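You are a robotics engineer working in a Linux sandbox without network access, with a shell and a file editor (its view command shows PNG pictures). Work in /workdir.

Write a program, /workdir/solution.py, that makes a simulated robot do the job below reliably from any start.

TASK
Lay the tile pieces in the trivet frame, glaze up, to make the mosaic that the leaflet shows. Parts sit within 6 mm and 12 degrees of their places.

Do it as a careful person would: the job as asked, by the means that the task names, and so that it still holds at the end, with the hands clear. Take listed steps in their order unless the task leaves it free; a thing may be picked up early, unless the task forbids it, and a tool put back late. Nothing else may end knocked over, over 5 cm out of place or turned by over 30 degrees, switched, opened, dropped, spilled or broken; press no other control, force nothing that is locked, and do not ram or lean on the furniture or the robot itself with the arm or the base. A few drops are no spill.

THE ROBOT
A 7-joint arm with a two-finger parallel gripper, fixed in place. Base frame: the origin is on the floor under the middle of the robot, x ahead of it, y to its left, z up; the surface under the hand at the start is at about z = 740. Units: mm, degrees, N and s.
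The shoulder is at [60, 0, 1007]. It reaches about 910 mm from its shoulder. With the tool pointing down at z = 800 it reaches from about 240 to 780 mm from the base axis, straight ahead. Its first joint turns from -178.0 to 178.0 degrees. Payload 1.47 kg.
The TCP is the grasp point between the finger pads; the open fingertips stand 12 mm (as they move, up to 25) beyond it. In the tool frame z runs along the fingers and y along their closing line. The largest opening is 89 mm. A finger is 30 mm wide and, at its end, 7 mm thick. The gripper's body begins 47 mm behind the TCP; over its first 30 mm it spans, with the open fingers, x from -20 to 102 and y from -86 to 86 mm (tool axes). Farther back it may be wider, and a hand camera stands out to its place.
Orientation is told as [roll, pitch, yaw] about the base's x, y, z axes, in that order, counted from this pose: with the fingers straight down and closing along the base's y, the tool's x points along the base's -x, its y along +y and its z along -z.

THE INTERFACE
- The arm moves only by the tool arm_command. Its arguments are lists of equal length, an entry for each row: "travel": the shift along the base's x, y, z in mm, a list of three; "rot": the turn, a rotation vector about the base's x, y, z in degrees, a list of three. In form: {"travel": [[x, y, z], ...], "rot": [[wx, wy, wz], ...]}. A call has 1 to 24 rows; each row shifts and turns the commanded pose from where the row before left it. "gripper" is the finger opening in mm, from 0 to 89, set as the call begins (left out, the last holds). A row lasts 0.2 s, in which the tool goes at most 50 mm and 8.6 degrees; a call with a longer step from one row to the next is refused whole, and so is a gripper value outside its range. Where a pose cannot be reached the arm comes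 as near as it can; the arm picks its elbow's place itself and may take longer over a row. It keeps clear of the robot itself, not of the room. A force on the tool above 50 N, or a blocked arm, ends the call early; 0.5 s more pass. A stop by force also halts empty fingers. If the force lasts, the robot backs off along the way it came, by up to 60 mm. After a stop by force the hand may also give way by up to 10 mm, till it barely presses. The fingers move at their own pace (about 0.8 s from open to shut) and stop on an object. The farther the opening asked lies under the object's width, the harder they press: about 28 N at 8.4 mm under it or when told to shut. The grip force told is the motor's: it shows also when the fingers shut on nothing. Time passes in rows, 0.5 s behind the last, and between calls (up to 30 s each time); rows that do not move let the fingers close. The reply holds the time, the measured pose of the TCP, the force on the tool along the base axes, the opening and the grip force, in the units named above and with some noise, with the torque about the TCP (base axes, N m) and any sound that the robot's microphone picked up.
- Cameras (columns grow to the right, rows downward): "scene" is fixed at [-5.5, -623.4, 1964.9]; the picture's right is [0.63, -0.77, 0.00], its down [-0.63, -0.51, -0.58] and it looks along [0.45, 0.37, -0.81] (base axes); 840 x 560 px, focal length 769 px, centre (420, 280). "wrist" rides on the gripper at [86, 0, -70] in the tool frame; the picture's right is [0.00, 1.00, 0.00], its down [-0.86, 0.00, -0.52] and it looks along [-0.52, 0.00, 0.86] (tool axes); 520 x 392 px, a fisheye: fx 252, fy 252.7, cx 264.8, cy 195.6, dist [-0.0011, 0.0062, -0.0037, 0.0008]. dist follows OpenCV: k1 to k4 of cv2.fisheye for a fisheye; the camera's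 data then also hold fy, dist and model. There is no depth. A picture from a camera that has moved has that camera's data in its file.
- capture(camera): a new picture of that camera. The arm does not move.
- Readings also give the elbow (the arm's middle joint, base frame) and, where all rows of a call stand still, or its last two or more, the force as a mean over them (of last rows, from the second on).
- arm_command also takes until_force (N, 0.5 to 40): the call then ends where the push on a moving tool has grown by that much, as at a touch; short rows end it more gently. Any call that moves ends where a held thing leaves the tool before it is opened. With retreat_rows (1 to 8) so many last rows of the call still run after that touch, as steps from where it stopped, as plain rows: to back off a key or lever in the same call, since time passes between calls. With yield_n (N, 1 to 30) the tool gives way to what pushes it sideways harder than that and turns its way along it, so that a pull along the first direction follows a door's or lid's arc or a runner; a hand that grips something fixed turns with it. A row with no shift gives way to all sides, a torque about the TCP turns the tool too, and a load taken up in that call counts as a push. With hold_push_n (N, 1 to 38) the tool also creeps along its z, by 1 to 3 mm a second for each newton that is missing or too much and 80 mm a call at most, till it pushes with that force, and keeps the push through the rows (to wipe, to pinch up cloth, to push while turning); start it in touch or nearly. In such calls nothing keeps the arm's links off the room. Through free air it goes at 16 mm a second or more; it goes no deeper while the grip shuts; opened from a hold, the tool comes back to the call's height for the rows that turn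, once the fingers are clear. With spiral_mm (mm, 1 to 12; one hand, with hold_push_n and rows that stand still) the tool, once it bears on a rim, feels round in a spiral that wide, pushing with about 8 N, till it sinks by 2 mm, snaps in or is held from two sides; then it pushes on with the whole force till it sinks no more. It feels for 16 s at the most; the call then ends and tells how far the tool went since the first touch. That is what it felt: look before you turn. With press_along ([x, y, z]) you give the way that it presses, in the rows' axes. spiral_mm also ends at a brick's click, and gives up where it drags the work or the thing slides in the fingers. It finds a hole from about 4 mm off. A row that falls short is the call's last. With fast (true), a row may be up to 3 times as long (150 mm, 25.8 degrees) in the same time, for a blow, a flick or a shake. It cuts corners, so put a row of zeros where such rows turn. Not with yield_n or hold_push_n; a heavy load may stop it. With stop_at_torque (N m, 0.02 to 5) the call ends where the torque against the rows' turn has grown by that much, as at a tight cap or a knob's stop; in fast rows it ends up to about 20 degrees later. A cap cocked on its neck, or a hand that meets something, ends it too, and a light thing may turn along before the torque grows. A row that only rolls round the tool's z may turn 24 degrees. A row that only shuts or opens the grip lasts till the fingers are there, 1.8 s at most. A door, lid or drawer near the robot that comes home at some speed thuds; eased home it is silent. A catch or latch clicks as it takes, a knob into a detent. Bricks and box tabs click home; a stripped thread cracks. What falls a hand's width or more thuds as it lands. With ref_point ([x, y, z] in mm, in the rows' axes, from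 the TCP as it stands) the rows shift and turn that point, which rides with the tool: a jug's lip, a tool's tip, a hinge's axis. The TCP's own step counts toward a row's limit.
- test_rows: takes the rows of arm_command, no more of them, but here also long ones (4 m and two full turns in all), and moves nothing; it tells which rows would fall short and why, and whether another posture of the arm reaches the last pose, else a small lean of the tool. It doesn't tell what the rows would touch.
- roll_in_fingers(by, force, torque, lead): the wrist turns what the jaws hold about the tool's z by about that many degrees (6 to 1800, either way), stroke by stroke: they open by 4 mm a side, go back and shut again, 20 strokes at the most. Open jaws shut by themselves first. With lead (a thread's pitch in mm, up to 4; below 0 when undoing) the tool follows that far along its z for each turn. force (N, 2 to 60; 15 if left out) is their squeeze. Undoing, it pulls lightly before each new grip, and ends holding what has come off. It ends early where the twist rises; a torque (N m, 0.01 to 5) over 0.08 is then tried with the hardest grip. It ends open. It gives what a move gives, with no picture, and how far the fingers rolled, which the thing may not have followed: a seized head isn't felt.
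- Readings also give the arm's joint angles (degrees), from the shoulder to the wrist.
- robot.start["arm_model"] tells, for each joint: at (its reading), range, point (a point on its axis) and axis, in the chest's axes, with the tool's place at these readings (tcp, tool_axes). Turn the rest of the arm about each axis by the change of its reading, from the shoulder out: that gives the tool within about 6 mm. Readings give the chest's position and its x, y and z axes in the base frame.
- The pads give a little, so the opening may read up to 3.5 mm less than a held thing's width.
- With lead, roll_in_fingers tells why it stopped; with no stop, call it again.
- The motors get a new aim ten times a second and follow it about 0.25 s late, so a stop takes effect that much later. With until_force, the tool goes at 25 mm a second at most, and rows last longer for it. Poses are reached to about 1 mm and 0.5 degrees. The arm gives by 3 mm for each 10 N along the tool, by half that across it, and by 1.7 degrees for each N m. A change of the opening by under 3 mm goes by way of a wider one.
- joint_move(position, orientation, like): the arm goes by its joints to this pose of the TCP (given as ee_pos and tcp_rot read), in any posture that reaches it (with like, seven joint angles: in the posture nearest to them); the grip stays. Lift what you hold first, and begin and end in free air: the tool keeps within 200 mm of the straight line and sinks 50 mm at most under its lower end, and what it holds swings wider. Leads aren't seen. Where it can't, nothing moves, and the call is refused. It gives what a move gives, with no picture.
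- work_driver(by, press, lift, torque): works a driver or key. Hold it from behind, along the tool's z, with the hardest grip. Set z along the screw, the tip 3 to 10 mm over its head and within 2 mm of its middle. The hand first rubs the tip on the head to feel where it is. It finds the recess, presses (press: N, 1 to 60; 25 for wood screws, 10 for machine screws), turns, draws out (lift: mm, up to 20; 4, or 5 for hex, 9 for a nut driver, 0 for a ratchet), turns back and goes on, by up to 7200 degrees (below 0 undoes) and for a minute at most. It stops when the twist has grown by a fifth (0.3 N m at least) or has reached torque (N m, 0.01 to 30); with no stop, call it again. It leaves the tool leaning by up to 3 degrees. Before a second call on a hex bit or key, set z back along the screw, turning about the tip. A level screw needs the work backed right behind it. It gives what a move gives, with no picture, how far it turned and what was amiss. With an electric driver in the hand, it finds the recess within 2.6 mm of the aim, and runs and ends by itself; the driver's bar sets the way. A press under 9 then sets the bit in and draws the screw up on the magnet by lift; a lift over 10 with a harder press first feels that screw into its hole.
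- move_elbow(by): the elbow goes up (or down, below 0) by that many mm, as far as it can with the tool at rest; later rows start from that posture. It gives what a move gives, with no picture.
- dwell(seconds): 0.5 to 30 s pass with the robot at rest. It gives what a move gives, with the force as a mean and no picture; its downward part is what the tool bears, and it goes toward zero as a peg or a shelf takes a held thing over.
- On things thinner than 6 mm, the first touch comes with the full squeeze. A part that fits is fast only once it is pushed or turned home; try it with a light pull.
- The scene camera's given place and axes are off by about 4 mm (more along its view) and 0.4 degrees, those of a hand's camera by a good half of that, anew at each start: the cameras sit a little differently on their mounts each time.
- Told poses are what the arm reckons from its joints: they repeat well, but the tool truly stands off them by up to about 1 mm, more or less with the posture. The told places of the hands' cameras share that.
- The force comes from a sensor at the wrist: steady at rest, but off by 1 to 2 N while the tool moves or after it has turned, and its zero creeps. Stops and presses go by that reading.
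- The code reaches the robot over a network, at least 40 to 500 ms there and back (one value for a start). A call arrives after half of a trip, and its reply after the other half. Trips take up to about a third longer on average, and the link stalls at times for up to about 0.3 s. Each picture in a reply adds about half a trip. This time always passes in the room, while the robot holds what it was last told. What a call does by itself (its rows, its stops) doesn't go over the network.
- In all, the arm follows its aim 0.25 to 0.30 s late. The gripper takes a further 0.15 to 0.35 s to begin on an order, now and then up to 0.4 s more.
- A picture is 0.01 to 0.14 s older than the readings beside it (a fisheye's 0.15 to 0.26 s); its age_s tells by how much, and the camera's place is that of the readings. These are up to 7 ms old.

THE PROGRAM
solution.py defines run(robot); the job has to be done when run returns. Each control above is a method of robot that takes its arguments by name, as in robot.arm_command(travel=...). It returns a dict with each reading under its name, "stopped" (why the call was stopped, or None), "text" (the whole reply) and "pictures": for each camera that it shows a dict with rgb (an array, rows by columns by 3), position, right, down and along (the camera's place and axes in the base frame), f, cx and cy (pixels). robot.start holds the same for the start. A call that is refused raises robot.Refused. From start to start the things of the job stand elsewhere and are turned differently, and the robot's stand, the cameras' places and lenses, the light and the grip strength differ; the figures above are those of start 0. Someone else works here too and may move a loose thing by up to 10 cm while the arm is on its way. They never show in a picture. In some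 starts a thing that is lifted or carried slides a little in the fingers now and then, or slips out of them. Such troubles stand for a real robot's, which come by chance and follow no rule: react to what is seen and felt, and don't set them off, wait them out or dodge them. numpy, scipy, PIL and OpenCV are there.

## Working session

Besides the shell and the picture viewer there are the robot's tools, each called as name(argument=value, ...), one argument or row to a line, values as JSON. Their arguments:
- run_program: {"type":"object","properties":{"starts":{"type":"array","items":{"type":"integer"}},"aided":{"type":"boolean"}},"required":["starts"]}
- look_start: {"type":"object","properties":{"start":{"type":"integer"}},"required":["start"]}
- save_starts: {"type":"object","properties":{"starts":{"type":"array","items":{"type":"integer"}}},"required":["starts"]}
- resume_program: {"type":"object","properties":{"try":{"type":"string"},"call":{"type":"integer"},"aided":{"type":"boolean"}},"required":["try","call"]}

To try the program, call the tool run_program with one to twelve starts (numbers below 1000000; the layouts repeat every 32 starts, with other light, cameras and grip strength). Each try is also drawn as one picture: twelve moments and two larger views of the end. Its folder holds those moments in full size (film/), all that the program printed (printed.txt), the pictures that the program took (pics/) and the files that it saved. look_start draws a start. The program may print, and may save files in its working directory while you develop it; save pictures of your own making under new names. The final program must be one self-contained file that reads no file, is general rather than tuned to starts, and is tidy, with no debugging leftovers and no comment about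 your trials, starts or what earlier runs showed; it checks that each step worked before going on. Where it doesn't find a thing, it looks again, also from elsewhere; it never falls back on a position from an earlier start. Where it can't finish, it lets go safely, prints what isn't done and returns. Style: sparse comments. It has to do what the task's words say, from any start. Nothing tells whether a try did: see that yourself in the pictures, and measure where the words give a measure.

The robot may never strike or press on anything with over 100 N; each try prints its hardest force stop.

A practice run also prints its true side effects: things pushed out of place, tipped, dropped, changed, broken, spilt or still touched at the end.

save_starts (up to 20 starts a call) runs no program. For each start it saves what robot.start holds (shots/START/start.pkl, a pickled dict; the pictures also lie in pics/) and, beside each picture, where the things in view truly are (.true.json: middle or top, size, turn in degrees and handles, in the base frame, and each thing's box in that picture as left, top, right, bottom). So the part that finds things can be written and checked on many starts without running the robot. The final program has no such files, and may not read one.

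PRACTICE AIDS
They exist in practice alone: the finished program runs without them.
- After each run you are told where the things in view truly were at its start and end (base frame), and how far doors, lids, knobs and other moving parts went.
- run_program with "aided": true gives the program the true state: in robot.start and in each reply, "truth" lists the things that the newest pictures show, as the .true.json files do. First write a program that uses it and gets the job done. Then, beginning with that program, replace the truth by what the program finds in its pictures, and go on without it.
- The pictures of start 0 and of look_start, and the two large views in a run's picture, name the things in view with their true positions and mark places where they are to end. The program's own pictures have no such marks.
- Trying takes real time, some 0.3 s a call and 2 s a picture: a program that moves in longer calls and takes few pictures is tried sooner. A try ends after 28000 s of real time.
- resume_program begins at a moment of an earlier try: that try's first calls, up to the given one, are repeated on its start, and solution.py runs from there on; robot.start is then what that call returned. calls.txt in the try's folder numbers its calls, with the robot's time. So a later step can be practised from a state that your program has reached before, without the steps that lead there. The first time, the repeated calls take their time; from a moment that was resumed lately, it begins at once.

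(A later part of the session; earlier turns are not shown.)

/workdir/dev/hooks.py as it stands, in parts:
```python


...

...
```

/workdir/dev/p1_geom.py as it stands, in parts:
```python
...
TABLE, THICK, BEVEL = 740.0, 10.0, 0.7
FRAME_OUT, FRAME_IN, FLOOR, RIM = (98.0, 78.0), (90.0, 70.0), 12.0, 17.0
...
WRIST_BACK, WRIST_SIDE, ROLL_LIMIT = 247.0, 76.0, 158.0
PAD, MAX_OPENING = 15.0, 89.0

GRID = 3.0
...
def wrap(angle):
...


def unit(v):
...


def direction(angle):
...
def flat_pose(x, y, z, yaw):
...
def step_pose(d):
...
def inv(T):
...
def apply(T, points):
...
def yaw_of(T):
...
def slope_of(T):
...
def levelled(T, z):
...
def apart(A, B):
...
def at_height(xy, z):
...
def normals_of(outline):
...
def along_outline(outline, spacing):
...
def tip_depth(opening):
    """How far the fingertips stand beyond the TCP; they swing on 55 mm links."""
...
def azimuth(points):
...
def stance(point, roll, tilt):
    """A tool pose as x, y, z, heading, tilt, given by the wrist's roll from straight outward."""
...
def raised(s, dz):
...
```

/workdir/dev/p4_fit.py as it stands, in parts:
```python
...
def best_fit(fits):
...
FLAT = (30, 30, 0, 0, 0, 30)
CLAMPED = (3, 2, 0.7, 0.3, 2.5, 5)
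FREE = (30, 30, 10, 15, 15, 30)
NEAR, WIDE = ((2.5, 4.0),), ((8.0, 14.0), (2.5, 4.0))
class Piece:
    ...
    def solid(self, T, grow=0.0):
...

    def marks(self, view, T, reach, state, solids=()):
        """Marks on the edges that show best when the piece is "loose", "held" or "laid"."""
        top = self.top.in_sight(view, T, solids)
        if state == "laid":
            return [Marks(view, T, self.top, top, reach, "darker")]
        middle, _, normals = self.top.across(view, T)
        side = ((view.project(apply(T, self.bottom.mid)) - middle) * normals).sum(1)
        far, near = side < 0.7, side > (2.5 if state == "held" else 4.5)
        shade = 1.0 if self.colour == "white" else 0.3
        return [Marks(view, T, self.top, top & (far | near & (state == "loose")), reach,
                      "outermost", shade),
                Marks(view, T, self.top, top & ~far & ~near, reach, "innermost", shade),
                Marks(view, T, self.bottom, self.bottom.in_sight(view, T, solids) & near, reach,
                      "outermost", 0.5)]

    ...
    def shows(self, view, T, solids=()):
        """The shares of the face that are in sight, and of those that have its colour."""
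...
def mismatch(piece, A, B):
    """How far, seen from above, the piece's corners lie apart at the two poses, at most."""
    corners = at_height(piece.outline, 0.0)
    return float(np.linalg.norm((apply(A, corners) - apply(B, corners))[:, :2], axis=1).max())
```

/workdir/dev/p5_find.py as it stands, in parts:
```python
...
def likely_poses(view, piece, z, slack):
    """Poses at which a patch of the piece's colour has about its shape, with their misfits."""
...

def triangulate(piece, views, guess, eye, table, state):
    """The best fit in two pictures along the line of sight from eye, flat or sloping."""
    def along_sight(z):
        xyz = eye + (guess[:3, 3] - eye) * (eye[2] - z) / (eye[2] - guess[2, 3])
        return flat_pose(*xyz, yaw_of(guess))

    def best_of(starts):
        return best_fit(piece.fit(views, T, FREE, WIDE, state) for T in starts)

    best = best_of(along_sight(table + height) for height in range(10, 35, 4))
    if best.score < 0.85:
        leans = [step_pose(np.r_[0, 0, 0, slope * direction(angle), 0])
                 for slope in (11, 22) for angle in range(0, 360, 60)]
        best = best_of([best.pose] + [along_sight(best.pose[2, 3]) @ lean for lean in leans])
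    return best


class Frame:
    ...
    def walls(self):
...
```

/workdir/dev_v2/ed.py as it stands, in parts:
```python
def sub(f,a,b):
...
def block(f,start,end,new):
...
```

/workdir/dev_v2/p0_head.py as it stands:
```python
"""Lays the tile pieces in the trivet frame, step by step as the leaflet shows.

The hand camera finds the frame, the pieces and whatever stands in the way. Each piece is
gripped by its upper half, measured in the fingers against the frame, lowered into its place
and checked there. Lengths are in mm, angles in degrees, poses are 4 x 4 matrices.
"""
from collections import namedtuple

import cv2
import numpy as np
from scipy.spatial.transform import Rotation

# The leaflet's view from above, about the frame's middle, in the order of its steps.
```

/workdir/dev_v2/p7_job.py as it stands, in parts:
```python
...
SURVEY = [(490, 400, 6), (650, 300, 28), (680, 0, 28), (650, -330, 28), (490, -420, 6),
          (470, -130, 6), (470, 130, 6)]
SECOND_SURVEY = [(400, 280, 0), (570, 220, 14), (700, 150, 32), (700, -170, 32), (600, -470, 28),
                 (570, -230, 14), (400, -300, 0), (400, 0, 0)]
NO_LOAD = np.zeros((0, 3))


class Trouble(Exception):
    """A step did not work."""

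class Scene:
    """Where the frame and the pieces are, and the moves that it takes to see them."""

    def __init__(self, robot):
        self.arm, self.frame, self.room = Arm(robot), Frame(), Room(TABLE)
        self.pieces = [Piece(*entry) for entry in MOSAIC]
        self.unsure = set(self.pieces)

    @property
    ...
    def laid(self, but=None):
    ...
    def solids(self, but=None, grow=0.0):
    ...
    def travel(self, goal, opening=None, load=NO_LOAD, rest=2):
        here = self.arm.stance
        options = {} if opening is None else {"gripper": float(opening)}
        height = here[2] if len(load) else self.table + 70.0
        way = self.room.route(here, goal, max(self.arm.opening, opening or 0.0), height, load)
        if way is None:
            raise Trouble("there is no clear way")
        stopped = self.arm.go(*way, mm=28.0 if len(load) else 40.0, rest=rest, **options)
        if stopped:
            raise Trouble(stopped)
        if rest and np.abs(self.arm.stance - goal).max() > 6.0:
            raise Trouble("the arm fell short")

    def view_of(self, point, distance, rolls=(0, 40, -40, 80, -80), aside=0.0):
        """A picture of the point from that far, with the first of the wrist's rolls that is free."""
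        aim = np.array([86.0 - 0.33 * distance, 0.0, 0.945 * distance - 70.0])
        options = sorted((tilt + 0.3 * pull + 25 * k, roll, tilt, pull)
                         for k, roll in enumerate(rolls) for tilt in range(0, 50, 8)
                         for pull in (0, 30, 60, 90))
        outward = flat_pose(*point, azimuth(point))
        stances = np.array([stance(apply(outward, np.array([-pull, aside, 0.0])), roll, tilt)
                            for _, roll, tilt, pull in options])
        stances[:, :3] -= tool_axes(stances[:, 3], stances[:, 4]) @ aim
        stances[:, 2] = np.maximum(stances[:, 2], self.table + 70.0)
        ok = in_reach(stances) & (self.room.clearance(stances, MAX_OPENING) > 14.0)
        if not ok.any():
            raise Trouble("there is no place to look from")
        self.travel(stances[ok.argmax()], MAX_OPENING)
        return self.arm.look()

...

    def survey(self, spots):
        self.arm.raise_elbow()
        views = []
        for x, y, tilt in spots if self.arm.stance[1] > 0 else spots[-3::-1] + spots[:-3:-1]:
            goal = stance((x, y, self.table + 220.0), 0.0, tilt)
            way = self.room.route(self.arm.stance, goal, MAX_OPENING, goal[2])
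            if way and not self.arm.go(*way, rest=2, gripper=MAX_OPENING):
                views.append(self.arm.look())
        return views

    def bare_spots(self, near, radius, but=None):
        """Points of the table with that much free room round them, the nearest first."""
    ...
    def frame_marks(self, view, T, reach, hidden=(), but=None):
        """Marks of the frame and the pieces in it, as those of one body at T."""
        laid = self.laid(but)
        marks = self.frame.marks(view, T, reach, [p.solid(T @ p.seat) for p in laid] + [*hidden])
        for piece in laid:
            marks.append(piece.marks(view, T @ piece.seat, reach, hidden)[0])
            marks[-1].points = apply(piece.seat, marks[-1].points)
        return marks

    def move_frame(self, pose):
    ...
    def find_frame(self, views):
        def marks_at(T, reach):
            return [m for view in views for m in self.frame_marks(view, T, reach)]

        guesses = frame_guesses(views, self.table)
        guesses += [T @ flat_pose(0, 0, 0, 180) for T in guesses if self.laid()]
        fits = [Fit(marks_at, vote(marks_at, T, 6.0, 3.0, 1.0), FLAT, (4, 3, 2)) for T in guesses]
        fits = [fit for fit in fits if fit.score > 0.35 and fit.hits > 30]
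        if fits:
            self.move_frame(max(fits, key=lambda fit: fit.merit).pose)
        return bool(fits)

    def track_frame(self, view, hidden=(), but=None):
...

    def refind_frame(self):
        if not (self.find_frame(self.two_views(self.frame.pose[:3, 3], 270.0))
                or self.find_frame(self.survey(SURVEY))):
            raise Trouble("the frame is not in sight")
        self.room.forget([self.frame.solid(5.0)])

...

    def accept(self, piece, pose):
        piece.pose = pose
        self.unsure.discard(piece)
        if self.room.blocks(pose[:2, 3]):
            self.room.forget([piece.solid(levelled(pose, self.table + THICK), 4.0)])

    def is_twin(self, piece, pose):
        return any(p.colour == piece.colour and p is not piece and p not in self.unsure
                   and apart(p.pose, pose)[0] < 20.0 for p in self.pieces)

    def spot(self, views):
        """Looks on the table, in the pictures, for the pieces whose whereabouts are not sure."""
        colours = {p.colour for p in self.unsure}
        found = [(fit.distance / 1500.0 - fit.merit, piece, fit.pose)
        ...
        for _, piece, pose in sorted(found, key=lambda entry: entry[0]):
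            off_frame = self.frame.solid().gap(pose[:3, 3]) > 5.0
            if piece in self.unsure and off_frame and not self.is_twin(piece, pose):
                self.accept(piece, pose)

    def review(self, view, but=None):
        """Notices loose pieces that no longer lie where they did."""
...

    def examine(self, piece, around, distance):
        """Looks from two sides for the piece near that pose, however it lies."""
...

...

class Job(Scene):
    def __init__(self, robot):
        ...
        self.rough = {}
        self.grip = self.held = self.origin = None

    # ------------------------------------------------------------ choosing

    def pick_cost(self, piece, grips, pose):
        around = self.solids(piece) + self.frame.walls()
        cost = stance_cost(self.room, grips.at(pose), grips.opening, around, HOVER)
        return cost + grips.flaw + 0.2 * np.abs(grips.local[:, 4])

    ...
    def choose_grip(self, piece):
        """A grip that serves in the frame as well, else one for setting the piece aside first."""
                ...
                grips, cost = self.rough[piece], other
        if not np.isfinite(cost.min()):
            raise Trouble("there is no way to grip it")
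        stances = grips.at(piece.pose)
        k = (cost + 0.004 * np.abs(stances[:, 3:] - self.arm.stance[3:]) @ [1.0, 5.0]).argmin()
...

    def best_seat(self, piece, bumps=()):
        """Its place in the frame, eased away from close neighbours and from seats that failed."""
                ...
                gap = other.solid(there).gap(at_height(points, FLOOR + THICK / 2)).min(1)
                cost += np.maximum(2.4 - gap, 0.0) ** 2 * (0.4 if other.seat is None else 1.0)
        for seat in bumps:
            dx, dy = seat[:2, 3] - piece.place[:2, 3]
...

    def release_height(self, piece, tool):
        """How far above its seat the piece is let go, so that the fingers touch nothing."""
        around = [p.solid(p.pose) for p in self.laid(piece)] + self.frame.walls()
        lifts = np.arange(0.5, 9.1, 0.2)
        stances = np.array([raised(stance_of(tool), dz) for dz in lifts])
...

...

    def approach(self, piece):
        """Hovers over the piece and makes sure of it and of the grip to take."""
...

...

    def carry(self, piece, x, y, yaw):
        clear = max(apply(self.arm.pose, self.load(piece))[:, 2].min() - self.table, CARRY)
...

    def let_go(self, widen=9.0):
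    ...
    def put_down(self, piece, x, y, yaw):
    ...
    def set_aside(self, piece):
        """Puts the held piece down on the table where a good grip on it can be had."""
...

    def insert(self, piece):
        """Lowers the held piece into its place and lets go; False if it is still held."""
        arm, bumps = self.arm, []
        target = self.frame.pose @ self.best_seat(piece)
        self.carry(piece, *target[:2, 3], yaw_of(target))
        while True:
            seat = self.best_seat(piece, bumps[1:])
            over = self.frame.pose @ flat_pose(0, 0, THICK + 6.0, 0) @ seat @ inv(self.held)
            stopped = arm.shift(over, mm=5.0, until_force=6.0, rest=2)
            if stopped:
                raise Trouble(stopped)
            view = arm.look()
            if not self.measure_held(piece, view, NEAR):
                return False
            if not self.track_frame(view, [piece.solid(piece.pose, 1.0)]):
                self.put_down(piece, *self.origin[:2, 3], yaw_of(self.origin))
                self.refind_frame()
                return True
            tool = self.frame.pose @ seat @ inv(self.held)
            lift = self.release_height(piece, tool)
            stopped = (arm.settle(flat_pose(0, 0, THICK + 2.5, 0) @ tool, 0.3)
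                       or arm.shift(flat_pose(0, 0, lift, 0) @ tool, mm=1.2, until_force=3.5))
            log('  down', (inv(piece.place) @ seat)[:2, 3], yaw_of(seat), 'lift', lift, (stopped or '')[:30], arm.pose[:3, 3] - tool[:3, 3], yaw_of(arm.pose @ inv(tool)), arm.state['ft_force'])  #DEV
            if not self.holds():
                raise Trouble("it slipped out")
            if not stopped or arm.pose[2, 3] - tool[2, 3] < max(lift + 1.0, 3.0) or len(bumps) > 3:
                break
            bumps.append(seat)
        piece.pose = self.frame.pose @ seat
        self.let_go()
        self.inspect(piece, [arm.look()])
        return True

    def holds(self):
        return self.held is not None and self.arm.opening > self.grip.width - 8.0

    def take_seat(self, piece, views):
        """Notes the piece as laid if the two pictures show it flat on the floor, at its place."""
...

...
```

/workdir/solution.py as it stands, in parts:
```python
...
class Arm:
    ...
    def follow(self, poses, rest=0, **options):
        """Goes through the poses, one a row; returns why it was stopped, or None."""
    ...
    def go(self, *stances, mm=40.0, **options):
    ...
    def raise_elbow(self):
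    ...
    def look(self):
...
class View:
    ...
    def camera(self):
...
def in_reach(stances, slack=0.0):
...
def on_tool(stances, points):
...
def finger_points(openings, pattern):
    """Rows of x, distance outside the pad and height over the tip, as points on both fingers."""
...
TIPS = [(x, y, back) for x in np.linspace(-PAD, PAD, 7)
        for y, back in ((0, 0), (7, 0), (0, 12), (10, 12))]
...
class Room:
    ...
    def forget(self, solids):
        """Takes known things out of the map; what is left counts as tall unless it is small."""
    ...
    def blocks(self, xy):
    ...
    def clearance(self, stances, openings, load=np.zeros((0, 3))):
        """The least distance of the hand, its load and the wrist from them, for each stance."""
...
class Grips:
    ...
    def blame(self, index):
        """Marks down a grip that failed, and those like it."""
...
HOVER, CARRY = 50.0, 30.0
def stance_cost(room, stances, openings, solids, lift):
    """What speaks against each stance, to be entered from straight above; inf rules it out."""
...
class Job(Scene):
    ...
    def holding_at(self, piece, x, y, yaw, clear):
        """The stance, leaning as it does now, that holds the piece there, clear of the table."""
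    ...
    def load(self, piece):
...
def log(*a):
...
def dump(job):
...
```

```bash
cd /workdir && python - <<'E'
import sys; sys.path.insert(0,'dev')
from ed import *
f='p7_job.py'
block(f,'    def view_of(','    def survey(','''    def view_of(self, point, distance, rolls=(), sides=(0.0,), unlike=None):
        """A picture of the point from that far, from well apart of the view unlike, if any."""
        rolls = rolls or (azimuth(self.arm.stance) - self.arm.stance[3], 0, 45, -45, 90, -90)
        inward = -at_height(direction(azimuth(point)), 0.0)
        options = [(25 * k + tilt + 0.3 * pull, side, *stance(point + pull * inward, roll, tilt))
                   for k, roll in enumerate(rolls) for tilt in range(0, 50, 8)
                   for pull in (0, 30, 60, 90) for side in sides]
        cost, side, stances = np.split(np.array(options), [1, 2], axis=1)
        aim = LENS + distance * np.array([-0.33, 0.0, 0.945]) + side * [0, 1, 0]
        stances[:, :3] -= on_tool(stances, aim[:, None])[:, 0] - stances[:, :3]
        stances[:, 2] = np.maximum(stances[:, 2], self.table + 70.0)
        eyes = on_tool(stances, LENS[None])[:, 0]
        cost = cost[:, 0] + 0.05 * np.linalg.norm(eyes - self.frame.pose[:3, 3], axis=1)
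        if unlike is not None:
            a, b = eyes - point, unlike.camera[:3, 3] - point
            parallax = np.linalg.norm(a[:, :2] / a[:, 2:] - b[:2] / b[2], axis=1)
            cost += 300.0 * np.maximum(0.6 - parallax, 0.0)
        cost[~in_reach(stances) | (self.room.clearance(stances, MAX_OPENING) < 14.0)] = np.inf
        if not np.isfinite(cost.min()):
            raise Trouble("there is no place to look from")
        self.travel(stances[cost.argmin()], MAX_OPENING)
        return self.arm.look()

    def two_views(self, point, distance, first=None):
        side = 0.36 * distance if first is None else 0.52 * distance
        first = first or self.view_of(point, distance, sides=(-side, side))
        return [first, self.view_of(point, distance, sides=(-side, side), unlike=first)]

''')
sub('p1_geom.py','PAD, MAX_OPENING = 15.0, 89.0','PAD, MAX_OPENING = 15.0, 89.0\nLENS = np.array([86.0, 0.0, -70.0])')
sub(f,'''            marks.append(piece.marks(view, T @ piece.seat, reach, hidden)[0])''','''            marks += piece.marks(view, T @ piece.seat, reach, "laid", hidden)''')
sub(f,'''            self.move_frame(max(fits, key=lambda fit: fit.merit).pose)''','''            self.move_frame(best_fit(fits).pose)''')
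sub(f,'''    def refind_frame(self):''','''    def align(self, views, hidden=(), but=None):
        """Tracks the frame through the pictures and makes them agree on it."""
        found = [(view, self.frame.pose) for view in views if self.track_frame(view, hidden, but)]
        for view, pose in found:
            view.told = self.frame.pose @ inv(pose) @ view.told
        return bool(found)

    def refind_frame(self):''')
block(f,'    def accept(self','    def is_twin','''    def in_frame(self, pose, margin=0.0):
        return self.frame.solid(margin).gap(at_height(pose[:2, 3], self.table + 5.0)) < 0.0

    def state_at(self, pose):
        sunk = pose[2, 3] < self.table + FLOOR + 1.8 * THICK
        return "laid" if sunk and self.in_frame(pose) else "loose"

    def accept(self, piece, pose):
        """Notes a measured pose; the piece counts as laid if that is flat at its place."""
        seat = inv(self.frame.pose) @ pose
        flat = np.abs(piece.corners(seat)[:, 2] - FLOOR - THICK).max() < 1.0
        piece.pose = pose
        piece.seat = seat if flat and mismatch(piece, seat, piece.place) < LEEWAY else None
        self.unsure.discard(piece)
        if self.room.blocks(pose[:2, 3]):
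            self.room.forget([piece.solid(levelled(pose, self.table + THICK), 4.0)])

    def doubt(self, piece):
        piece.seat = None
        self.unsure.add(piece)

''')
sub(f,'''            off_frame = self.frame.solid().gap(pose[:3, 3]) > 5.0
            if piece in self.unsure and off_frame and not self.is_twin(piece, pose):''','''            if piece in self.unsure and not (self.in_frame(pose, 5.0) or self.is_twin(piece, pose)):''')
block(f,'    def examine(self','class Job(','''    def on_floor(self, piece, views, around):
        """The best fit of the piece near that pose, lying flat on the frame's floor."""
        guess = levelled(around, self.frame.pose[2, 3] + FLOOR + THICK)
        fit = piece.fit(views, guess, FLAT, NEAR, "laid")
        if fit.score < 0.9:
            fit = best_fit([fit, piece.fit(views, guess, FLAT, WIDE, "laid")])
        return fit

    def update_seats(self, view, but):
        for piece in self.laid(but):
            if piece.shows(view, piece.pose)[0] > 0.95:
                fit = self.on_floor(piece, [view], piece.pose)
                if fit.score > 0.85 and mismatch(piece, fit.pose, piece.pose) > 1.0:
                    log('  update', piece.name, fit.score, (inv(piece.pose) @ fit.pose)[:2, 3], yaw_of(inv(piece.pose) @ fit.pose))  #DEV
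                    self.accept(piece, fit.pose)

    def lies_flat(self, piece, views, around):
        """Notes the piece's pose if the two pictures show it flat on the frame's floor."""
        flat = self.on_floor(piece, views, around)
        free = piece.fit(views, flat.pose, FREE, (), "laid")
        rise = piece.corners(free.pose)[:, 2].max() - flat.pose[2, 3]
        seat = inv(self.frame.pose) @ flat.pose  #DEV
        log('  seat', piece.name, flat.score, 'drift', seat[:2, 3] - (inv(self.frame.pose) @ around)[:2, 3], wrap(yaw_of(flat.pose) - yaw_of(around)), 'free', free.merit - flat.merit, rise, 'off', mismatch(piece, seat, piece.place))  #DEV
        if flat.good and flat.score > 0.8 and (rise < 2.8 or free.merit < flat.merit + 0.06):
            self.accept(piece, flat.pose)
            return True
        return False

    def examine(self, piece, around, distance, first=None):
        """Looks from two sides for the piece near that pose, however it lies."""
        self.doubt(piece)
        views = self.two_views(around[:3, 3], distance, first)
        if self.in_frame(around, 10.0) and self.align(views, [piece.solid(around, 2.0)]):
            self.update_seats(views[1], piece)
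            if self.lies_flat(piece, views, around):
                return True
        guesses = [(2.0, around, views[0])] + [
            (misfit, pose, view) for view in views
            for misfit, pose in likely_poses(view, piece, self.table + 2 * THICK, 3.5)]
        guesses = sorted((g for g in guesses if not self.is_twin(piece, g[1])), key=lambda g: g[0])
        fits = []
        for _, pose, view in guesses[:6]:
            fit = triangulate(piece, views, pose, view.camera[:3, 3], self.table, self.state_at)
            coloured = max(piece.shows(v, fit.pose)[1] for v in views) > 0.5
            if fit.good and coloured and not self.is_twin(piece, fit.pose):
                fits.append(fit)
                if fit.score > 0.88:
                    break
        log('  examine', len(guesses), [[b.score, *b.pose[:3, 3], slope_of(b.pose)] for b in fits])  #DEV
        if not fits:
            return False
        pose = best_fit(fits).pose
        for z in self.table + THICK + np.array([0.0, THICK, FLOOR, FLOOR + THICK]):
            if np.abs(piece.corners(pose)[:, 2] - z).max() < 2.4 and abs(pose[2, 3] - z) < 1.5:
                pose = piece.fit(views, levelled(pose, z), FLAT, NEAR, self.state_at(pose)).pose
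                break
        self.accept(piece, pose)
        return True

    def search(self, piece):
        if piece.pose is not None and self.examine(piece, piece.pose, 180.0):
            return
        for spots in (SURVEY, SECOND_SURVEY):
            views = self.survey(spots)
            self.spot(views)
            if piece not in self.unsure:
                return
            guesses = [guess for view in views
                       for guess in likely_poses(view, piece, self.table + 1.5 * THICK, 3.5)
                       if not self.is_twin(piece, guess[1]) and guess[1][0, 3] < 900.0]
            for _, pose in sorted(guesses, key=lambda guess: guess[0])[:2]:
                if self.examine(piece, pose, 160.0):
                    return
        raise Trouble("it is not in sight")

    def check(self):
        """Measures all laid pieces anew; those that may not sit right count as loose again."""
        self.arm.raise_elbow()
        views = self.two_views(self.frame.pose[:3, 3] + [0.0, 0.0, FLOOR + THICK], 190.0)
        if not self.align(views):
            self.refind_frame()
        for piece in self.laid():
            if not self.lies_flat(piece, views, piece.pose):
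                self.doubt(piece)


''')
sub('p5_find.py','table, state):','table, state_at):')
sub('p5_find.py','WIDE, state)','WIDE, state_at(T))')
sub('p4_fit.py','''    def marks(self, view, T, reach, state''','''    def corners(self, T):
        return apply(T, at_height(self.outline, 0.0))

    def marks(self, view, T, reach, state''')
block('p4_fit.py','''    corners = at_height(piece.outline, 0.0)
    return float''',None,'''    return float(np.linalg.norm((piece.corners(A) - piece.corners(B))[:, :2], axis=1).max())


''')
sub(f,'NO_LOAD = np.zeros((0, 3))','NO_LOAD = np.zeros((0, 3))\nLEEWAY, TRIES = 4.2, 24')
sub(f,'''        self.grip = self.held = self.origin = None
''','''        self.grip = self.held = self.origin = None
        self.tries, self.slides, self.amiss = Counter(), Counter(), {}
''')
sub('p0_head.py','from collections import namedtuple','from collections import Counter, namedtuple')
sub(f,'''        around = [p.solid(p.pose) for p in self.laid(piece)] + self.frame.walls()
        lifts''','''        around = self.solids(piece) + self.frame.walls()
        lifts''')
sub(f,'''                cost += np.maximum(2.4 - gap, 0.0) ** 2 * (0.4 if other.seat is None else 1.0)
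''','''                wanted, weight = (3.2, 0.3) if other.seat is None else (2.4, 1.0)
                cost += weight * np.maximum(wanted - gap, 0.0) ** 2
''')
sub(f,'''        if not np.isfinite(cost.min()):
            raise Trouble("there is no way to grip it")
''','''        if not np.isfinite(cost.min()):
            return None
''')
block(f,'    def approach(self','    def carry(self','''    def approach(self, piece, hover):
        """Hovers over the piece; tells whether it lies as thought, so that a grip can be had."""
        self.travel(raised(hover.stance, HOVER), hover.opening)
        view = self.arm.look()
        fit = piece.fit([view], piece.pose, FLAT, WIDE, self.state_at(piece.pose))
        log('  hover', hover.stance, hover.width, hover.fine, hover.grips.flaw[hover.index], 'fit', fit.score, fit.good, apart(fit.pose, piece.pose))  #DEV
        self.review(view, piece)
        if not fit.good:
            hover.grips.blame(hover.index)
            self.doubt(piece)
            self.spot([view])
            return False
        piece.pose = fit.pose
        self.grip = self.choose_grip(piece)
        return self.grip is not None and np.abs(self.grip.stance - hover.stance).max() < 9.0

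    def pick(self, piece):
        arm, grip = self.arm, self.grip
        stopped = (arm.go(raised(grip.stance, HOVER - 8.0), gripper=float(grip.opening))
                   or arm.go(raised(grip.stance, 11.0), mm=5.0, until_force=7.0)
                   or arm.go(grip.stance, mm=2.5, until_force=6.0, rest=1))
        if stopped:
            raise Trouble("the fingers met something")
        log('  there', arm.stance - grip.stance)  #DEV
        arm.grip(grip.width - 11.0)
        log('  grip', arm.opening - grip.width, arm.state['grip_force'], arm.stance - grip.stance, arm.state['ft_force'])  #DEV
        if arm.opening < grip.width - 8.0:
            raise Trouble("the fingers shut on nothing")
        self.held, self.origin = inv(arm.pose) @ piece.pose, piece.pose
        self.move(arm.rise(CARRY, mm=10.0, rest=2))
        return self.measure_held(piece, arm.look(), WIDE)

    def measure_held(self, piece, view, spans):
        """Measures how the piece sits in the fingers; tells whether it is still near level."""
        if not self.holds():
            raise Trouble("it slipped out")
        guess = view.tool @ self.held
        pivot = flat_pose(*guess[:3, 3], self.arm.stance[3])
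        fit = piece.fit([view], guess, CLAMPED, spans, "held", pivot)
        if fit.score < 0.88:
            starts = [pivot @ step_pose(np.array([0, 0, -drop, 0, pitch, yaw])) @ inv(pivot) @ guess
                      for drop, pitch, yaw in SLIDES]
            other = best_fit(piece.fit([view], T, CLAMPED, WIDE, "held", pivot) for T in starts)
            if other.score < 0.8:
                other = piece.fit([view], other.pose, FREE, WIDE, "held")
            if other.merit > fit.merit + 0.07:
                fit = other
        d = inv(pivot) @ fit.pose @ inv(guess) @ pivot  #DEV
        log('  held', fit.score, fit.merit, d[:3, 3], Rotation.from_matrix(d[:3, :3]).as_rotvec(degrees=True), 'slope', slope_of(fit.pose))  #DEV
        if fit.good:
            self.held = inv(view.tool) @ fit.pose
        piece.pose = view.tool @ self.held
        return fit.good and slope_of(piece.pose) < 7.0

''')
sub(f,'LEEWAY, TRIES = 4.2, 24','''LEEWAY, TRIES = 4.2, 24
SLIDES = [(0, 0, 0), (2.5, 0, 0), (0, 0, 20), (0, 0, -20)] + [
    (0.25 * pitch, side * pitch, 0) for pitch in (4, 9, 15, 23) for side in (-1, 1)]''')
sub(f,'''        stopped = self.arm.go(*way, mm=28.0 if len(load) else 40.0, rest=rest, **options)
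        if stopped:
            raise Trouble(stopped)
''','''        self.move(self.arm.go(*way, mm=28.0 if len(load) else 40.0, rest=rest, **options))
''')
s=open('dev/'+f).read().replace('self.move(','unless('); open('dev/'+f,'w').write(s)
sub(f,'''class Scene:''','''def unless(stopped):
    if stopped:
        raise Trouble(stopped)


class Scene:''')
block(f,'    def insert(self','    def holds(','''    def insert(self, piece):
        """Lowers the held piece into its place and lets go; False if it is still held."""
        arm, bumps = self.arm, []
        target = self.frame.pose @ self.best_seat(piece)
        self.carry(piece, *target[:2, 3], yaw_of(target))
        while True:
            seat = self.best_seat(piece, bumps[1:])
            over = self.frame.pose @ flat_pose(0, 0, THICK + 6.0, 0) @ seat @ inv(self.held)
            unless(arm.shift(over, mm=5.0, until_force=6.0, rest=2))
            view = arm.look()
            if not self.measure_held(piece, view, NEAR):
                return False
            if not self.track_frame(view, [piece.solid(piece.pose, 1.0)]):
                self.put_down(piece, *self.origin[:2, 3], yaw_of(self.origin))
                self.refind_frame()
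                return True
            tool = self.frame.pose @ seat @ inv(self.held)
            lift = self.release_height(piece, tool)
            stopped = arm.shift(flat_pose(0, 0, THICK + 2.5, 0) @ tool, mm=2.0, until_force=6.0)
            log('  over', arm.pose[:3, 3] - tool[:3, 3], yaw_of(arm.pose @ inv(tool)))  #DEV
            if not stopped and mismatch(piece, arm.pose @ self.held, tool @ self.held) > 2.5:
                raise Trouble("the arm fell short")
            stopped = stopped or arm.shift(flat_pose(0, 0, lift, 0) @ tool, mm=1.2, until_force=3.5)
            log('  down', (inv(piece.place) @ seat)[:2, 3], yaw_of(seat), 'lift', lift, (stopped or '')[:30], arm.pose[:3, 3] - tool[:3, 3], yaw_of(arm.pose @ inv(tool)), arm.state['ft_force'])  #DEV
            if not self.holds():
                raise Trouble("it slipped out")
            if not stopped or arm.pose[2, 3] - tool[2, 3] < max(lift + 1.0, 3.0) or len(bumps) > 3:
                break
            bumps.append(seat)
        piece.pose = self.frame.pose @ seat
        self.let_go()
        self.examine(piece, piece.pose, 135.0, arm.look())
        return True

''')
block(f,'    def take_seat(self',None,'''    def slide(self, piece, target):
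        """Presses on the piece with both fingertips and slides it to that pose."""
        arm, pose = self.arm, piece.pose
        stances = np.array([stance(pose[:3, 3], roll, tilt) for tilt in range(8, 49, 8)
                            for roll in range(-150, 151, 15)])
        sides = normals_of(piece.outline)
        across = np.abs(direction(stances[:, 3] + 90.0 - yaw_of(pose)) @ sides.T) + 1e-6
        span = (((sides * piece.outline).sum(1) - 4.0) / across).min(1)
        openings = np.clip(2.0 * span - 14.0, 0.0, 45.0) * (slope_of(pose) < 1.0)
        edge = np.stack(np.broadcast_arrays(-PAD, 0.0, tip_depth(openings)), 1)
        stances[:, :3] -= on_tool(stances, edge[:, None])[:, 0] - stances[:, :3]
        sunk = -piece.solid(pose).gap(on_tool(stances, finger_points(openings, TIPS))).min(1)
        stances[:, 2] += sunk
        cost = stance_cost(self.room, stances, openings, self.solids(piece), HOVER)
        cost += 0.2 * stances[:, 4] - 0.2 * openings + 2.0 * sunk
        if not np.isfinite(cost.min()):
            raise Trouble("it is out of reach")
        touch = stances[cost.argmin()]
        self.travel(raised(touch, 45.0), openings[cost.argmin()])
        touched = (arm.go(raised(touch, 7.0), mm=5.0, until_force=4.0)
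                   or arm.go(raised(touch, -5.0), mm=1.0, until_force=3.0))
        shift, turn = target[:2, 3] - pose[:2, 3], wrap(yaw_of(target) - yaw_of(pose))
        log('  slide', piece.name, shift, turn, touch, openings[cost.argmin()], bool(touched), arm.stance - touch, arm.state['ft_force'])  #DEV
        if touched:
            middle = flat_pose(*pose[:3, 3], 0.0)
            steps = [(0.0, -0.9), (0.0, -1.8)] + [(f, -1.8) for f in np.linspace(0, 1, 15)]
            steps += [(1.0, dz) for dz in (-1.8, -1.8, 0.0, 2.0, 4.0)]
            arm.follow([middle @ flat_pose(*f * shift, dz, f * turn) @ inv(middle) @ arm.pose
                        for f, dz in steps])
            log('  slid', arm.stance - touch)  #DEV
            piece.pose = levelled(target, pose[2, 3])
        arm.rise(26.0, mm=10.0)
        arm.grip(MAX_OPENING)
        self.examine(piece, piece.pose, 135.0, arm.look())

    def in_the_way(self, piece):
        """The laid neighbour that narrows the piece's place too much, if there is one."""
        ring = apply(self.best_seat(piece), at_height(along_outline(piece.outline, 3.0), -THICK / 2))
        gaps = {p: p.solid(p.seat).gap(ring).min() for p in self.laid()}
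        log('  gaps', sorted(gaps.values())[:3])  #DEV
        if min(gaps.values(), default=9.0) > 1.2:
            return None
        astray = {p: mismatch(p, p.seat, p.place) - 0.7 * self.slides[p]
                  for p, gap in gaps.items() if gap < 1.8}
        worst = max(astray, key=astray.get)
        return worst if astray[worst] > 1.0 else None

    def toward_room(self, piece):
        """A pose a little nearer to free room, for a piece that cannot be gripped where it is."""
        here = piece.pose[:2, 3]
        if self.in_frame(piece.pose, -4.0):
            empty = [p.place[:3, 3] for p in self.pieces if p.seat is None]
            spots = apply(self.frame.pose, np.mean(empty, axis=0))[None, :2]
        else:
            spots = self.bare_spots(here, 50.0, piece)
        if not len(spots):
            raise Trouble("there is no way to grip it")
        return flat_pose(*(here + 22.0 * unit(spots[0] - here)), 0.0, yaw_of(piece.pose))

    def step(self, piece):
        """Does the next thing that brings the piece nearer to lying in its place."""
        self.arm.raise_elbow()
        if piece in self.unsure:
            return self.search(piece)
        neighbour = self.in_the_way(piece)
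        if neighbour is not None:
            self.slides[neighbour] += 1
            return self.slide(neighbour, self.frame.pose @ neighbour.place)
        shift, turn = apart(piece.pose, self.frame.pose @ piece.place)
        near = shift < 20.0 and turn < 25.0
        grip = None if near and self.slides[piece] < 4 else self.choose_grip(piece)
        if grip is None:
            self.slides[piece] += 1
            return self.slide(piece, self.frame.pose @ self.best_seat(piece) if near
                              else self.toward_room(piece))
        if self.approach(piece, grip):
            self.slides[piece] = 0
            if not (self.pick(piece) and self.grip.fine and self.insert(piece)):
                self.set_aside(piece)

    def recover(self, piece):
        """Leaves the hand empty and above the table, the piece put down if it is still held."""
        if self.grip is not None:
            self.grip.grips.blame(self.grip.index)
        if self.holds():
            try:
                self.arm.rise(10.0)
                self.set_aside(piece)
            except Trouble:
                if self.holds():
                    self.arm.rise(self.table - self.arm.pose[2, 3], mm=3.0, until_force=4.0)
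        if self.held is not None:
            piece.pose = levelled(self.arm.pose @ self.held, self.table + THICK)
        if self.holds():
            self.let_go(14.0)
        elif self.arm.pose[2, 3] < self.table + 70.0:
            self.arm.rise(30.0, mm=10.0)
        self.held = None
        self.doubt(piece)

    def lay_all(self):
        """Always works on the first piece, in the leaflet's order, that does not lie right."""
        while todo := [p for p in self.pieces if p.seat is None and self.tries[p] < TRIES]:
            piece, self.grip = todo[0], None
            self.tries[piece] += 1
            log(piece.name, self.arm.state['time'])  #DEV
            try:
                self.step(piece)
            except Trouble as trouble:
                log('  TROUBLE', trouble)  #DEV
                self.amiss[piece] = str(trouble)
                self.tries[piece] += 6 * (self.amiss[piece] == "it is not in sight")
                self.recover(piece)

    def withdraw(self):
        self.arm.raise_elbow()
        try:
            self.travel(stance((450.0, 0.0, self.table + 220.0), 0.0, 0.0), MAX_OPENING)
        except Trouble:
            self.arm.rise(60.0, mm=10.0, until_force=8.0)


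def attempt(action, times):
    """Repeats the action until it goes through; returns what was amiss if it never does."""
    amiss = None
    for _ in range(times):
        try:
            return action()
        except Trouble as trouble:
            log('  TROUBLE', trouble)  #DEV
            amiss = str(trouble)
    return amiss


def run(robot):
    job = Job(robot)
    amiss = attempt(job.get_bearings, 3)
    if amiss:
        print(f"Not done: no piece is laid, as {amiss}.")
        job.withdraw()
        dump(job)  #DEV
        return
    if 'trial' in globals(): trial(job)  #DEV
    for _ in range(3):
        job.lay_all()
        amiss = attempt(job.check, 2)
        if len(job.laid()) == len(job.pieces):
            break
    job.lay_all()
    job.withdraw()
    if amiss:
        print(f"Not done: the last look at the mosaic ({amiss}).")
    for piece in job.pieces:
        if piece.seat is None:
            print(f"Not done: the {piece.name} ({job.amiss.get(piece, 'it does not sit right')}).")
    print(f"{len(job.laid())} of {len(job.pieces)} pieces lie in their places.")
    dump(job)  #DEV
''')
E
./build.sh && python -m pyflakes solution.py 2>&1 | head; python --version
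```

```text
1706 solution.py
python3.13: No module named pyflakes
Python 3.13.15
```

```bash
cd /workdir && python - <<'E'
import pickle
for s in (9,13,6,4,3): print(s,pickle.load(open(f'shots/{s}/start.pkl','rb'))['ee_pos'])
E
cat > dev/trial.py <<'E'


def trial(job):
    if abs(job.arm.robot.start['ee_pos'][1] - EE9) > 0.3: return
    P = job.pieces
    def lay(n):
        for p in P[n:]: job.tries[p] += 1000
        job.lay_all()
        for p in P[n:]: job.tries[p] -= 1000
    def safe(f, *a):
        try: f(*a)
        except Trouble as t: log('  TROUBLE in trial', t); job.recover(a[0])
    def drop(p, x, y, yaw, clear):
        for _ in range(4):
            if job.approach(p, job.choose_grip(p)): break
        job.pick(p)
        T = job.frame.pose @ flat_pose(x, y, 0, yaw) @ p.place
        job.carry(p, *T[:2, 3], yaw_of(T))
        job.arm.go(job.holding_at(p, *T[:2, 3], yaw_of(T), clear), mm=3.0, until_force=4.0)
        p.pose = levelled(T, job.table + 22); job.let_go()
        log('TRIAL dropped', p.name)
        job.examine(p, p.pose, 135.0, job.arm.look())
    lay(2)
    for p, d in ((P[0], (0, -6, 0, 0)), (P[0], (0, -5, 0, 7)), (P[0], (0, 0, 0, 0)), (P[1], (2, -6, 0, -5)), (P[1], (0, 0, 0, 0))):
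        log('TRIAL slide', p.name, d)
        safe(job.slide, p, job.frame.pose @ p.place @ flat_pose(*d))
    lay(2)
    safe(drop, P[2], 3.5, 0, 0, 18); lay(3)
    safe(drop, P[3], 0, 3.0, 0, 18); lay(4)
    safe(drop, P[4], -12, 0, 0, 26); lay(5)
    safe(drop, P[5], 10, 45, 0, 30); lay(6)
    safe(drop, P[6], -30, -10, 0, 30); lay(7)
    safe(drop, P[7], 0, 22, 0, 30); lay(8)
    for p in P[8:]: job.tries[p] += 1000
E
cat > build.sh <<'E'
#!/bin/bash
cd /workdir
if [ "$1" = final ]; then cat dev/p[0-9]_*.py | grep -v '#DEV$' > solution.py
elif [ "$1" = trial ]; then cat dev/p[0-9]_*.py dev/hooks.py dev/trial.py > solution.py
else cat dev/p[0-9]_*.py dev/hooks.py > solution.py; fi
python -c "import ast;ast.parse(open('solution.py').read())" && wc -l solution.py
E
cat > dev/lint.py <<'E'
import ast,sys,builtins,re
src=open('/workdir/solution.py').read(); t=ast.parse(src)
defs=set(dir(builtins)); 
for n in ast.walk(t):
    if isinstance(n,(ast.FunctionDef,ast.ClassDef)): defs.add(n.name)
    if isinstance(n,ast.arg): defs.add(n.arg)
    if isinstance(n,ast.Name) and isinstance(n.ctx,ast.Store): defs.add(n.id)
    if isinstance(n,ast.alias): defs.add(n.asname or n.name)
    if isinstance(n,ast.ExceptHandler) and n.name: defs.add(n.name)
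print('undefined',{n.id for n in ast.walk(t) if isinstance(n,ast.Name) and n.id not in defs})
meth={n.name for n in ast.walk(t) if isinstance(n,ast.FunctionDef)}|{n.attr for n in ast.walk(t) if isinstance(n,ast.Attribute) and isinstance(n.ctx,ast.Store)}
print('self.?',{n.attr for n in ast.walk(t) if isinstance(n,ast.Attribute) and isinstance(n.value,ast.Name) and n.value.id in('self','job','arm','piece') and n.attr not in meth})
print('unused',[d for d in (defs-set(dir(builtins)))|meth if len(re.findall(r'\b'+d+r'\b',src))<2])
print('long',[i+1 for i,l in enumerate(src.split('\n')) if len(l)>100 and not l.endswith('#DEV')])
E
python dev/lint.py
```

```text
9 [308.7, -232.8, 1013.5]
13 [380.6, 264.0, 1081.6]
6 [340.5, 151.6, 1080.6]
4 [442.8, 298.4, 1032.6]
3 [450.9, 286.9, 1027.3]
undefined {'trial'}
self.? set()
unused ['_look']
long [1354, 1563, 1704, 1706]
```

```bash
cd /workdir && sed -i 's/EE9/-232.8/' dev/trial.py && ./build.sh trial
```

```text
1740 solution.py
```

run_program(
  starts=[9,13],
  aided=true,
)

```text
start 9: the program ran to its end; ended at 907 s after 604 calls; force stops 0; side effects: none; picture: runs/010_start9/film.png
truly, at the start (base frame, mm): trivet frame middle [643.0, 51.0, 749.0], turned -89.0 degrees; small tile piece middle [645.0, -87.0, 745.0], turned 103.0 degrees; small tile piece middle [458.0, -155.0, 745.0], turned -140.0 degrees; small tile piece middle [600.0, -271.0, 745.0], turned -127.0 degrees; small tile piece middle [686.0, 369.0, 745.0], turned -129.0 degrees; small tile piece middle [501.0, -57.0, 745.0], turned -102.0 degrees; small tile piece middle [455.0, 436.0, 745.0], turned 13.0 degrees; small tile piece middle [777.0, 31.0, 745.0], turned -119.0 degrees; large tile piece middle [592.0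, 264.0, 745.0], turned -151.0 degrees; large tile piece middle [538.0, -172.0, 745.0], turned 74.0 degrees; large tile piece middle [746.0, -220.0, 745.0], turned -39.0 degrees; large tile piece middle [462.0, 247.0, 745.0], turned -50.0 degrees; large tile piece middle [581.0, 361.0, 745.0], turned -92.0 degrees; large tile piece middle [468.0, 83.0, 745.0], turned 152.0 degrees; large tile piece middle [721.0, -122.0, 745.0], turned -87.0 degrees
truly, at the end (base frame, mm): trivet frame middle [643.0, 51.0, 749.0], turned -89.0 degrees; small tile piece middle [695.0, -20.0, 757.0], turned -89.0 degrees; small tile piece middle [687.0, 14.0, 757.0], turned -92.0 degrees; small tile piece middle [682.0, 125.0, 757.0], turned -89.0 degrees; small tile piece middle [682.0, 41.0, 757.0], turned -90.0 degrees; small tile piece middle [501.0, -57.0, 745.0], turned -102.0 degrees; small tile piece middle [455.0, 436.0, 745.0], turned 13.0 degrees; small tile piece middle [629.0, 168.0, 761.0], turned 4.0 degrees; large tile piece middle [592.0, 264.0, 745.0], turned -151.0 degrees; large tile piece middle [691.0, 90.0, 757.0], turned -90.0 degrees; large tile piece middle [746.0, -220.0, 745.0], turned -39.0 degrees; large tile piece middle [638.0, 17.0, 757.0], turned -90.0 degrees; large tile piece middle [581.0, 361.0, 745.0], turned -92.0 degrees; large tile piece middle [468.0, 83.0, 745.0], turned 152.0 degrees; large tile piece middle [656.0, 78.0, 757.0], turned -89.0 degrees
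Not done: the small teal piece (it is not in sight).
Not done: the large teal piece (it does not sit right).
Not done: the large red piece (it does not sit right).
Not done: the large orange piece (it does not sit right).
Not done: the small orange piece (it does not sit right).
Not done: the large blue piece (it does not sit right).
Not done: the small green piece (it does not sit right).
7 of 14 pieces lie in their places.
time 907.0 views 201 troubles 5

start 13: the program ran to its end; ended at 517 s after 360 calls; force stops 0; side effects: none; picture: runs/010_start13/film.png
truly, at the start (base frame, mm): trivet frame middle [628.0, 64.0, 749.0], turned -92.0 degrees; small tile piece middle [586.0, 228.0, 745.0], turned 84.0 degrees; small tile piece middle [771.0, -32.0, 745.0], turned 103.0 degrees; small tile piece middle [705.0, -103.0, 745.0], turned 135.0 degrees; small tile piece middle [484.0, 222.0, 745.0], turned 57.0 degrees; small tile piece middle [501.0, 74.0, 745.0], turned -72.0 degrees; small tile piece middle [507.0, 380.0, 745.0], turned -177.0 degrees; small tile piece middle [853.0, 324.0, 745.0], turned -99.0 degrees; large tile piece middle [341.0, 365.0, 745.0], turned 78.0 degrees; large tile piece middle [656.0, -348.0, 745.0], turned 38.0 degrees; large tile piece middle [748.0, -187.0, 745.0], turned 71.0 degrees; large tile piece middle [736.0, 342.0, 745.0], turned 17.0 degrees; large tile piece middle [691.0, 215.0, 745.0], turned -146.0 degrees; large tile piece middle [457.0, -19.0, 745.0], turned -40.0 degrees; large tile piece middle [367.0, -46.0, 745.0], turned -154.0 degrees; knurled valve nut middle [515.0, 475.0, 747.0], turned -90.0 degrees
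truly, at the end (base frame, mm): trivet frame middle [628.0, 64.0, 749.0], turned -92.0 degrees; small tile piece middle [676.0, -11.0, 757.0], turned -92.0 degrees; small tile piece middle [670.0, 27.0, 757.0], turned -93.0 degrees; small tile piece middle [671.0, 135.0, 757.0], turned -94.0 degrees; small tile piece middle [667.0, 52.0, 757.0], turned -93.0 degrees; small tile piece middle [581.0, 84.0, 757.0], turned -91.0 degrees; small tile piece middle [588.0, -5.0, 757.0], turned -91.0 degrees; small tile piece middle [853.0, 324.0, 745.0], turned -99.0 degrees; large tile piece middle [614.0, 77.0, 757.0], turned -92.0 degrees; large tile piece middle [680.0, 97.0, 757.0], turned -93.0 degrees; large tile piece middle [577.0, 33.0, 757.0], turned -91.0 degrees; large tile piece middle [619.0, 31.0, 757.0], turned -91.0 degrees; large tile piece middle [591.0, 132.0, 757.0], turned -92.0 degrees; large tile piece middle [639.0, -3.0, 757.0], turned -92.0 degrees; large tile piece middle [645.0, 92.0, 757.0], turned -92.0 degrees
Not done: the small teal piece (it is out of reach).
13 of 14 pieces lie in their places.
time 516.7 views 114 troubles 13
```

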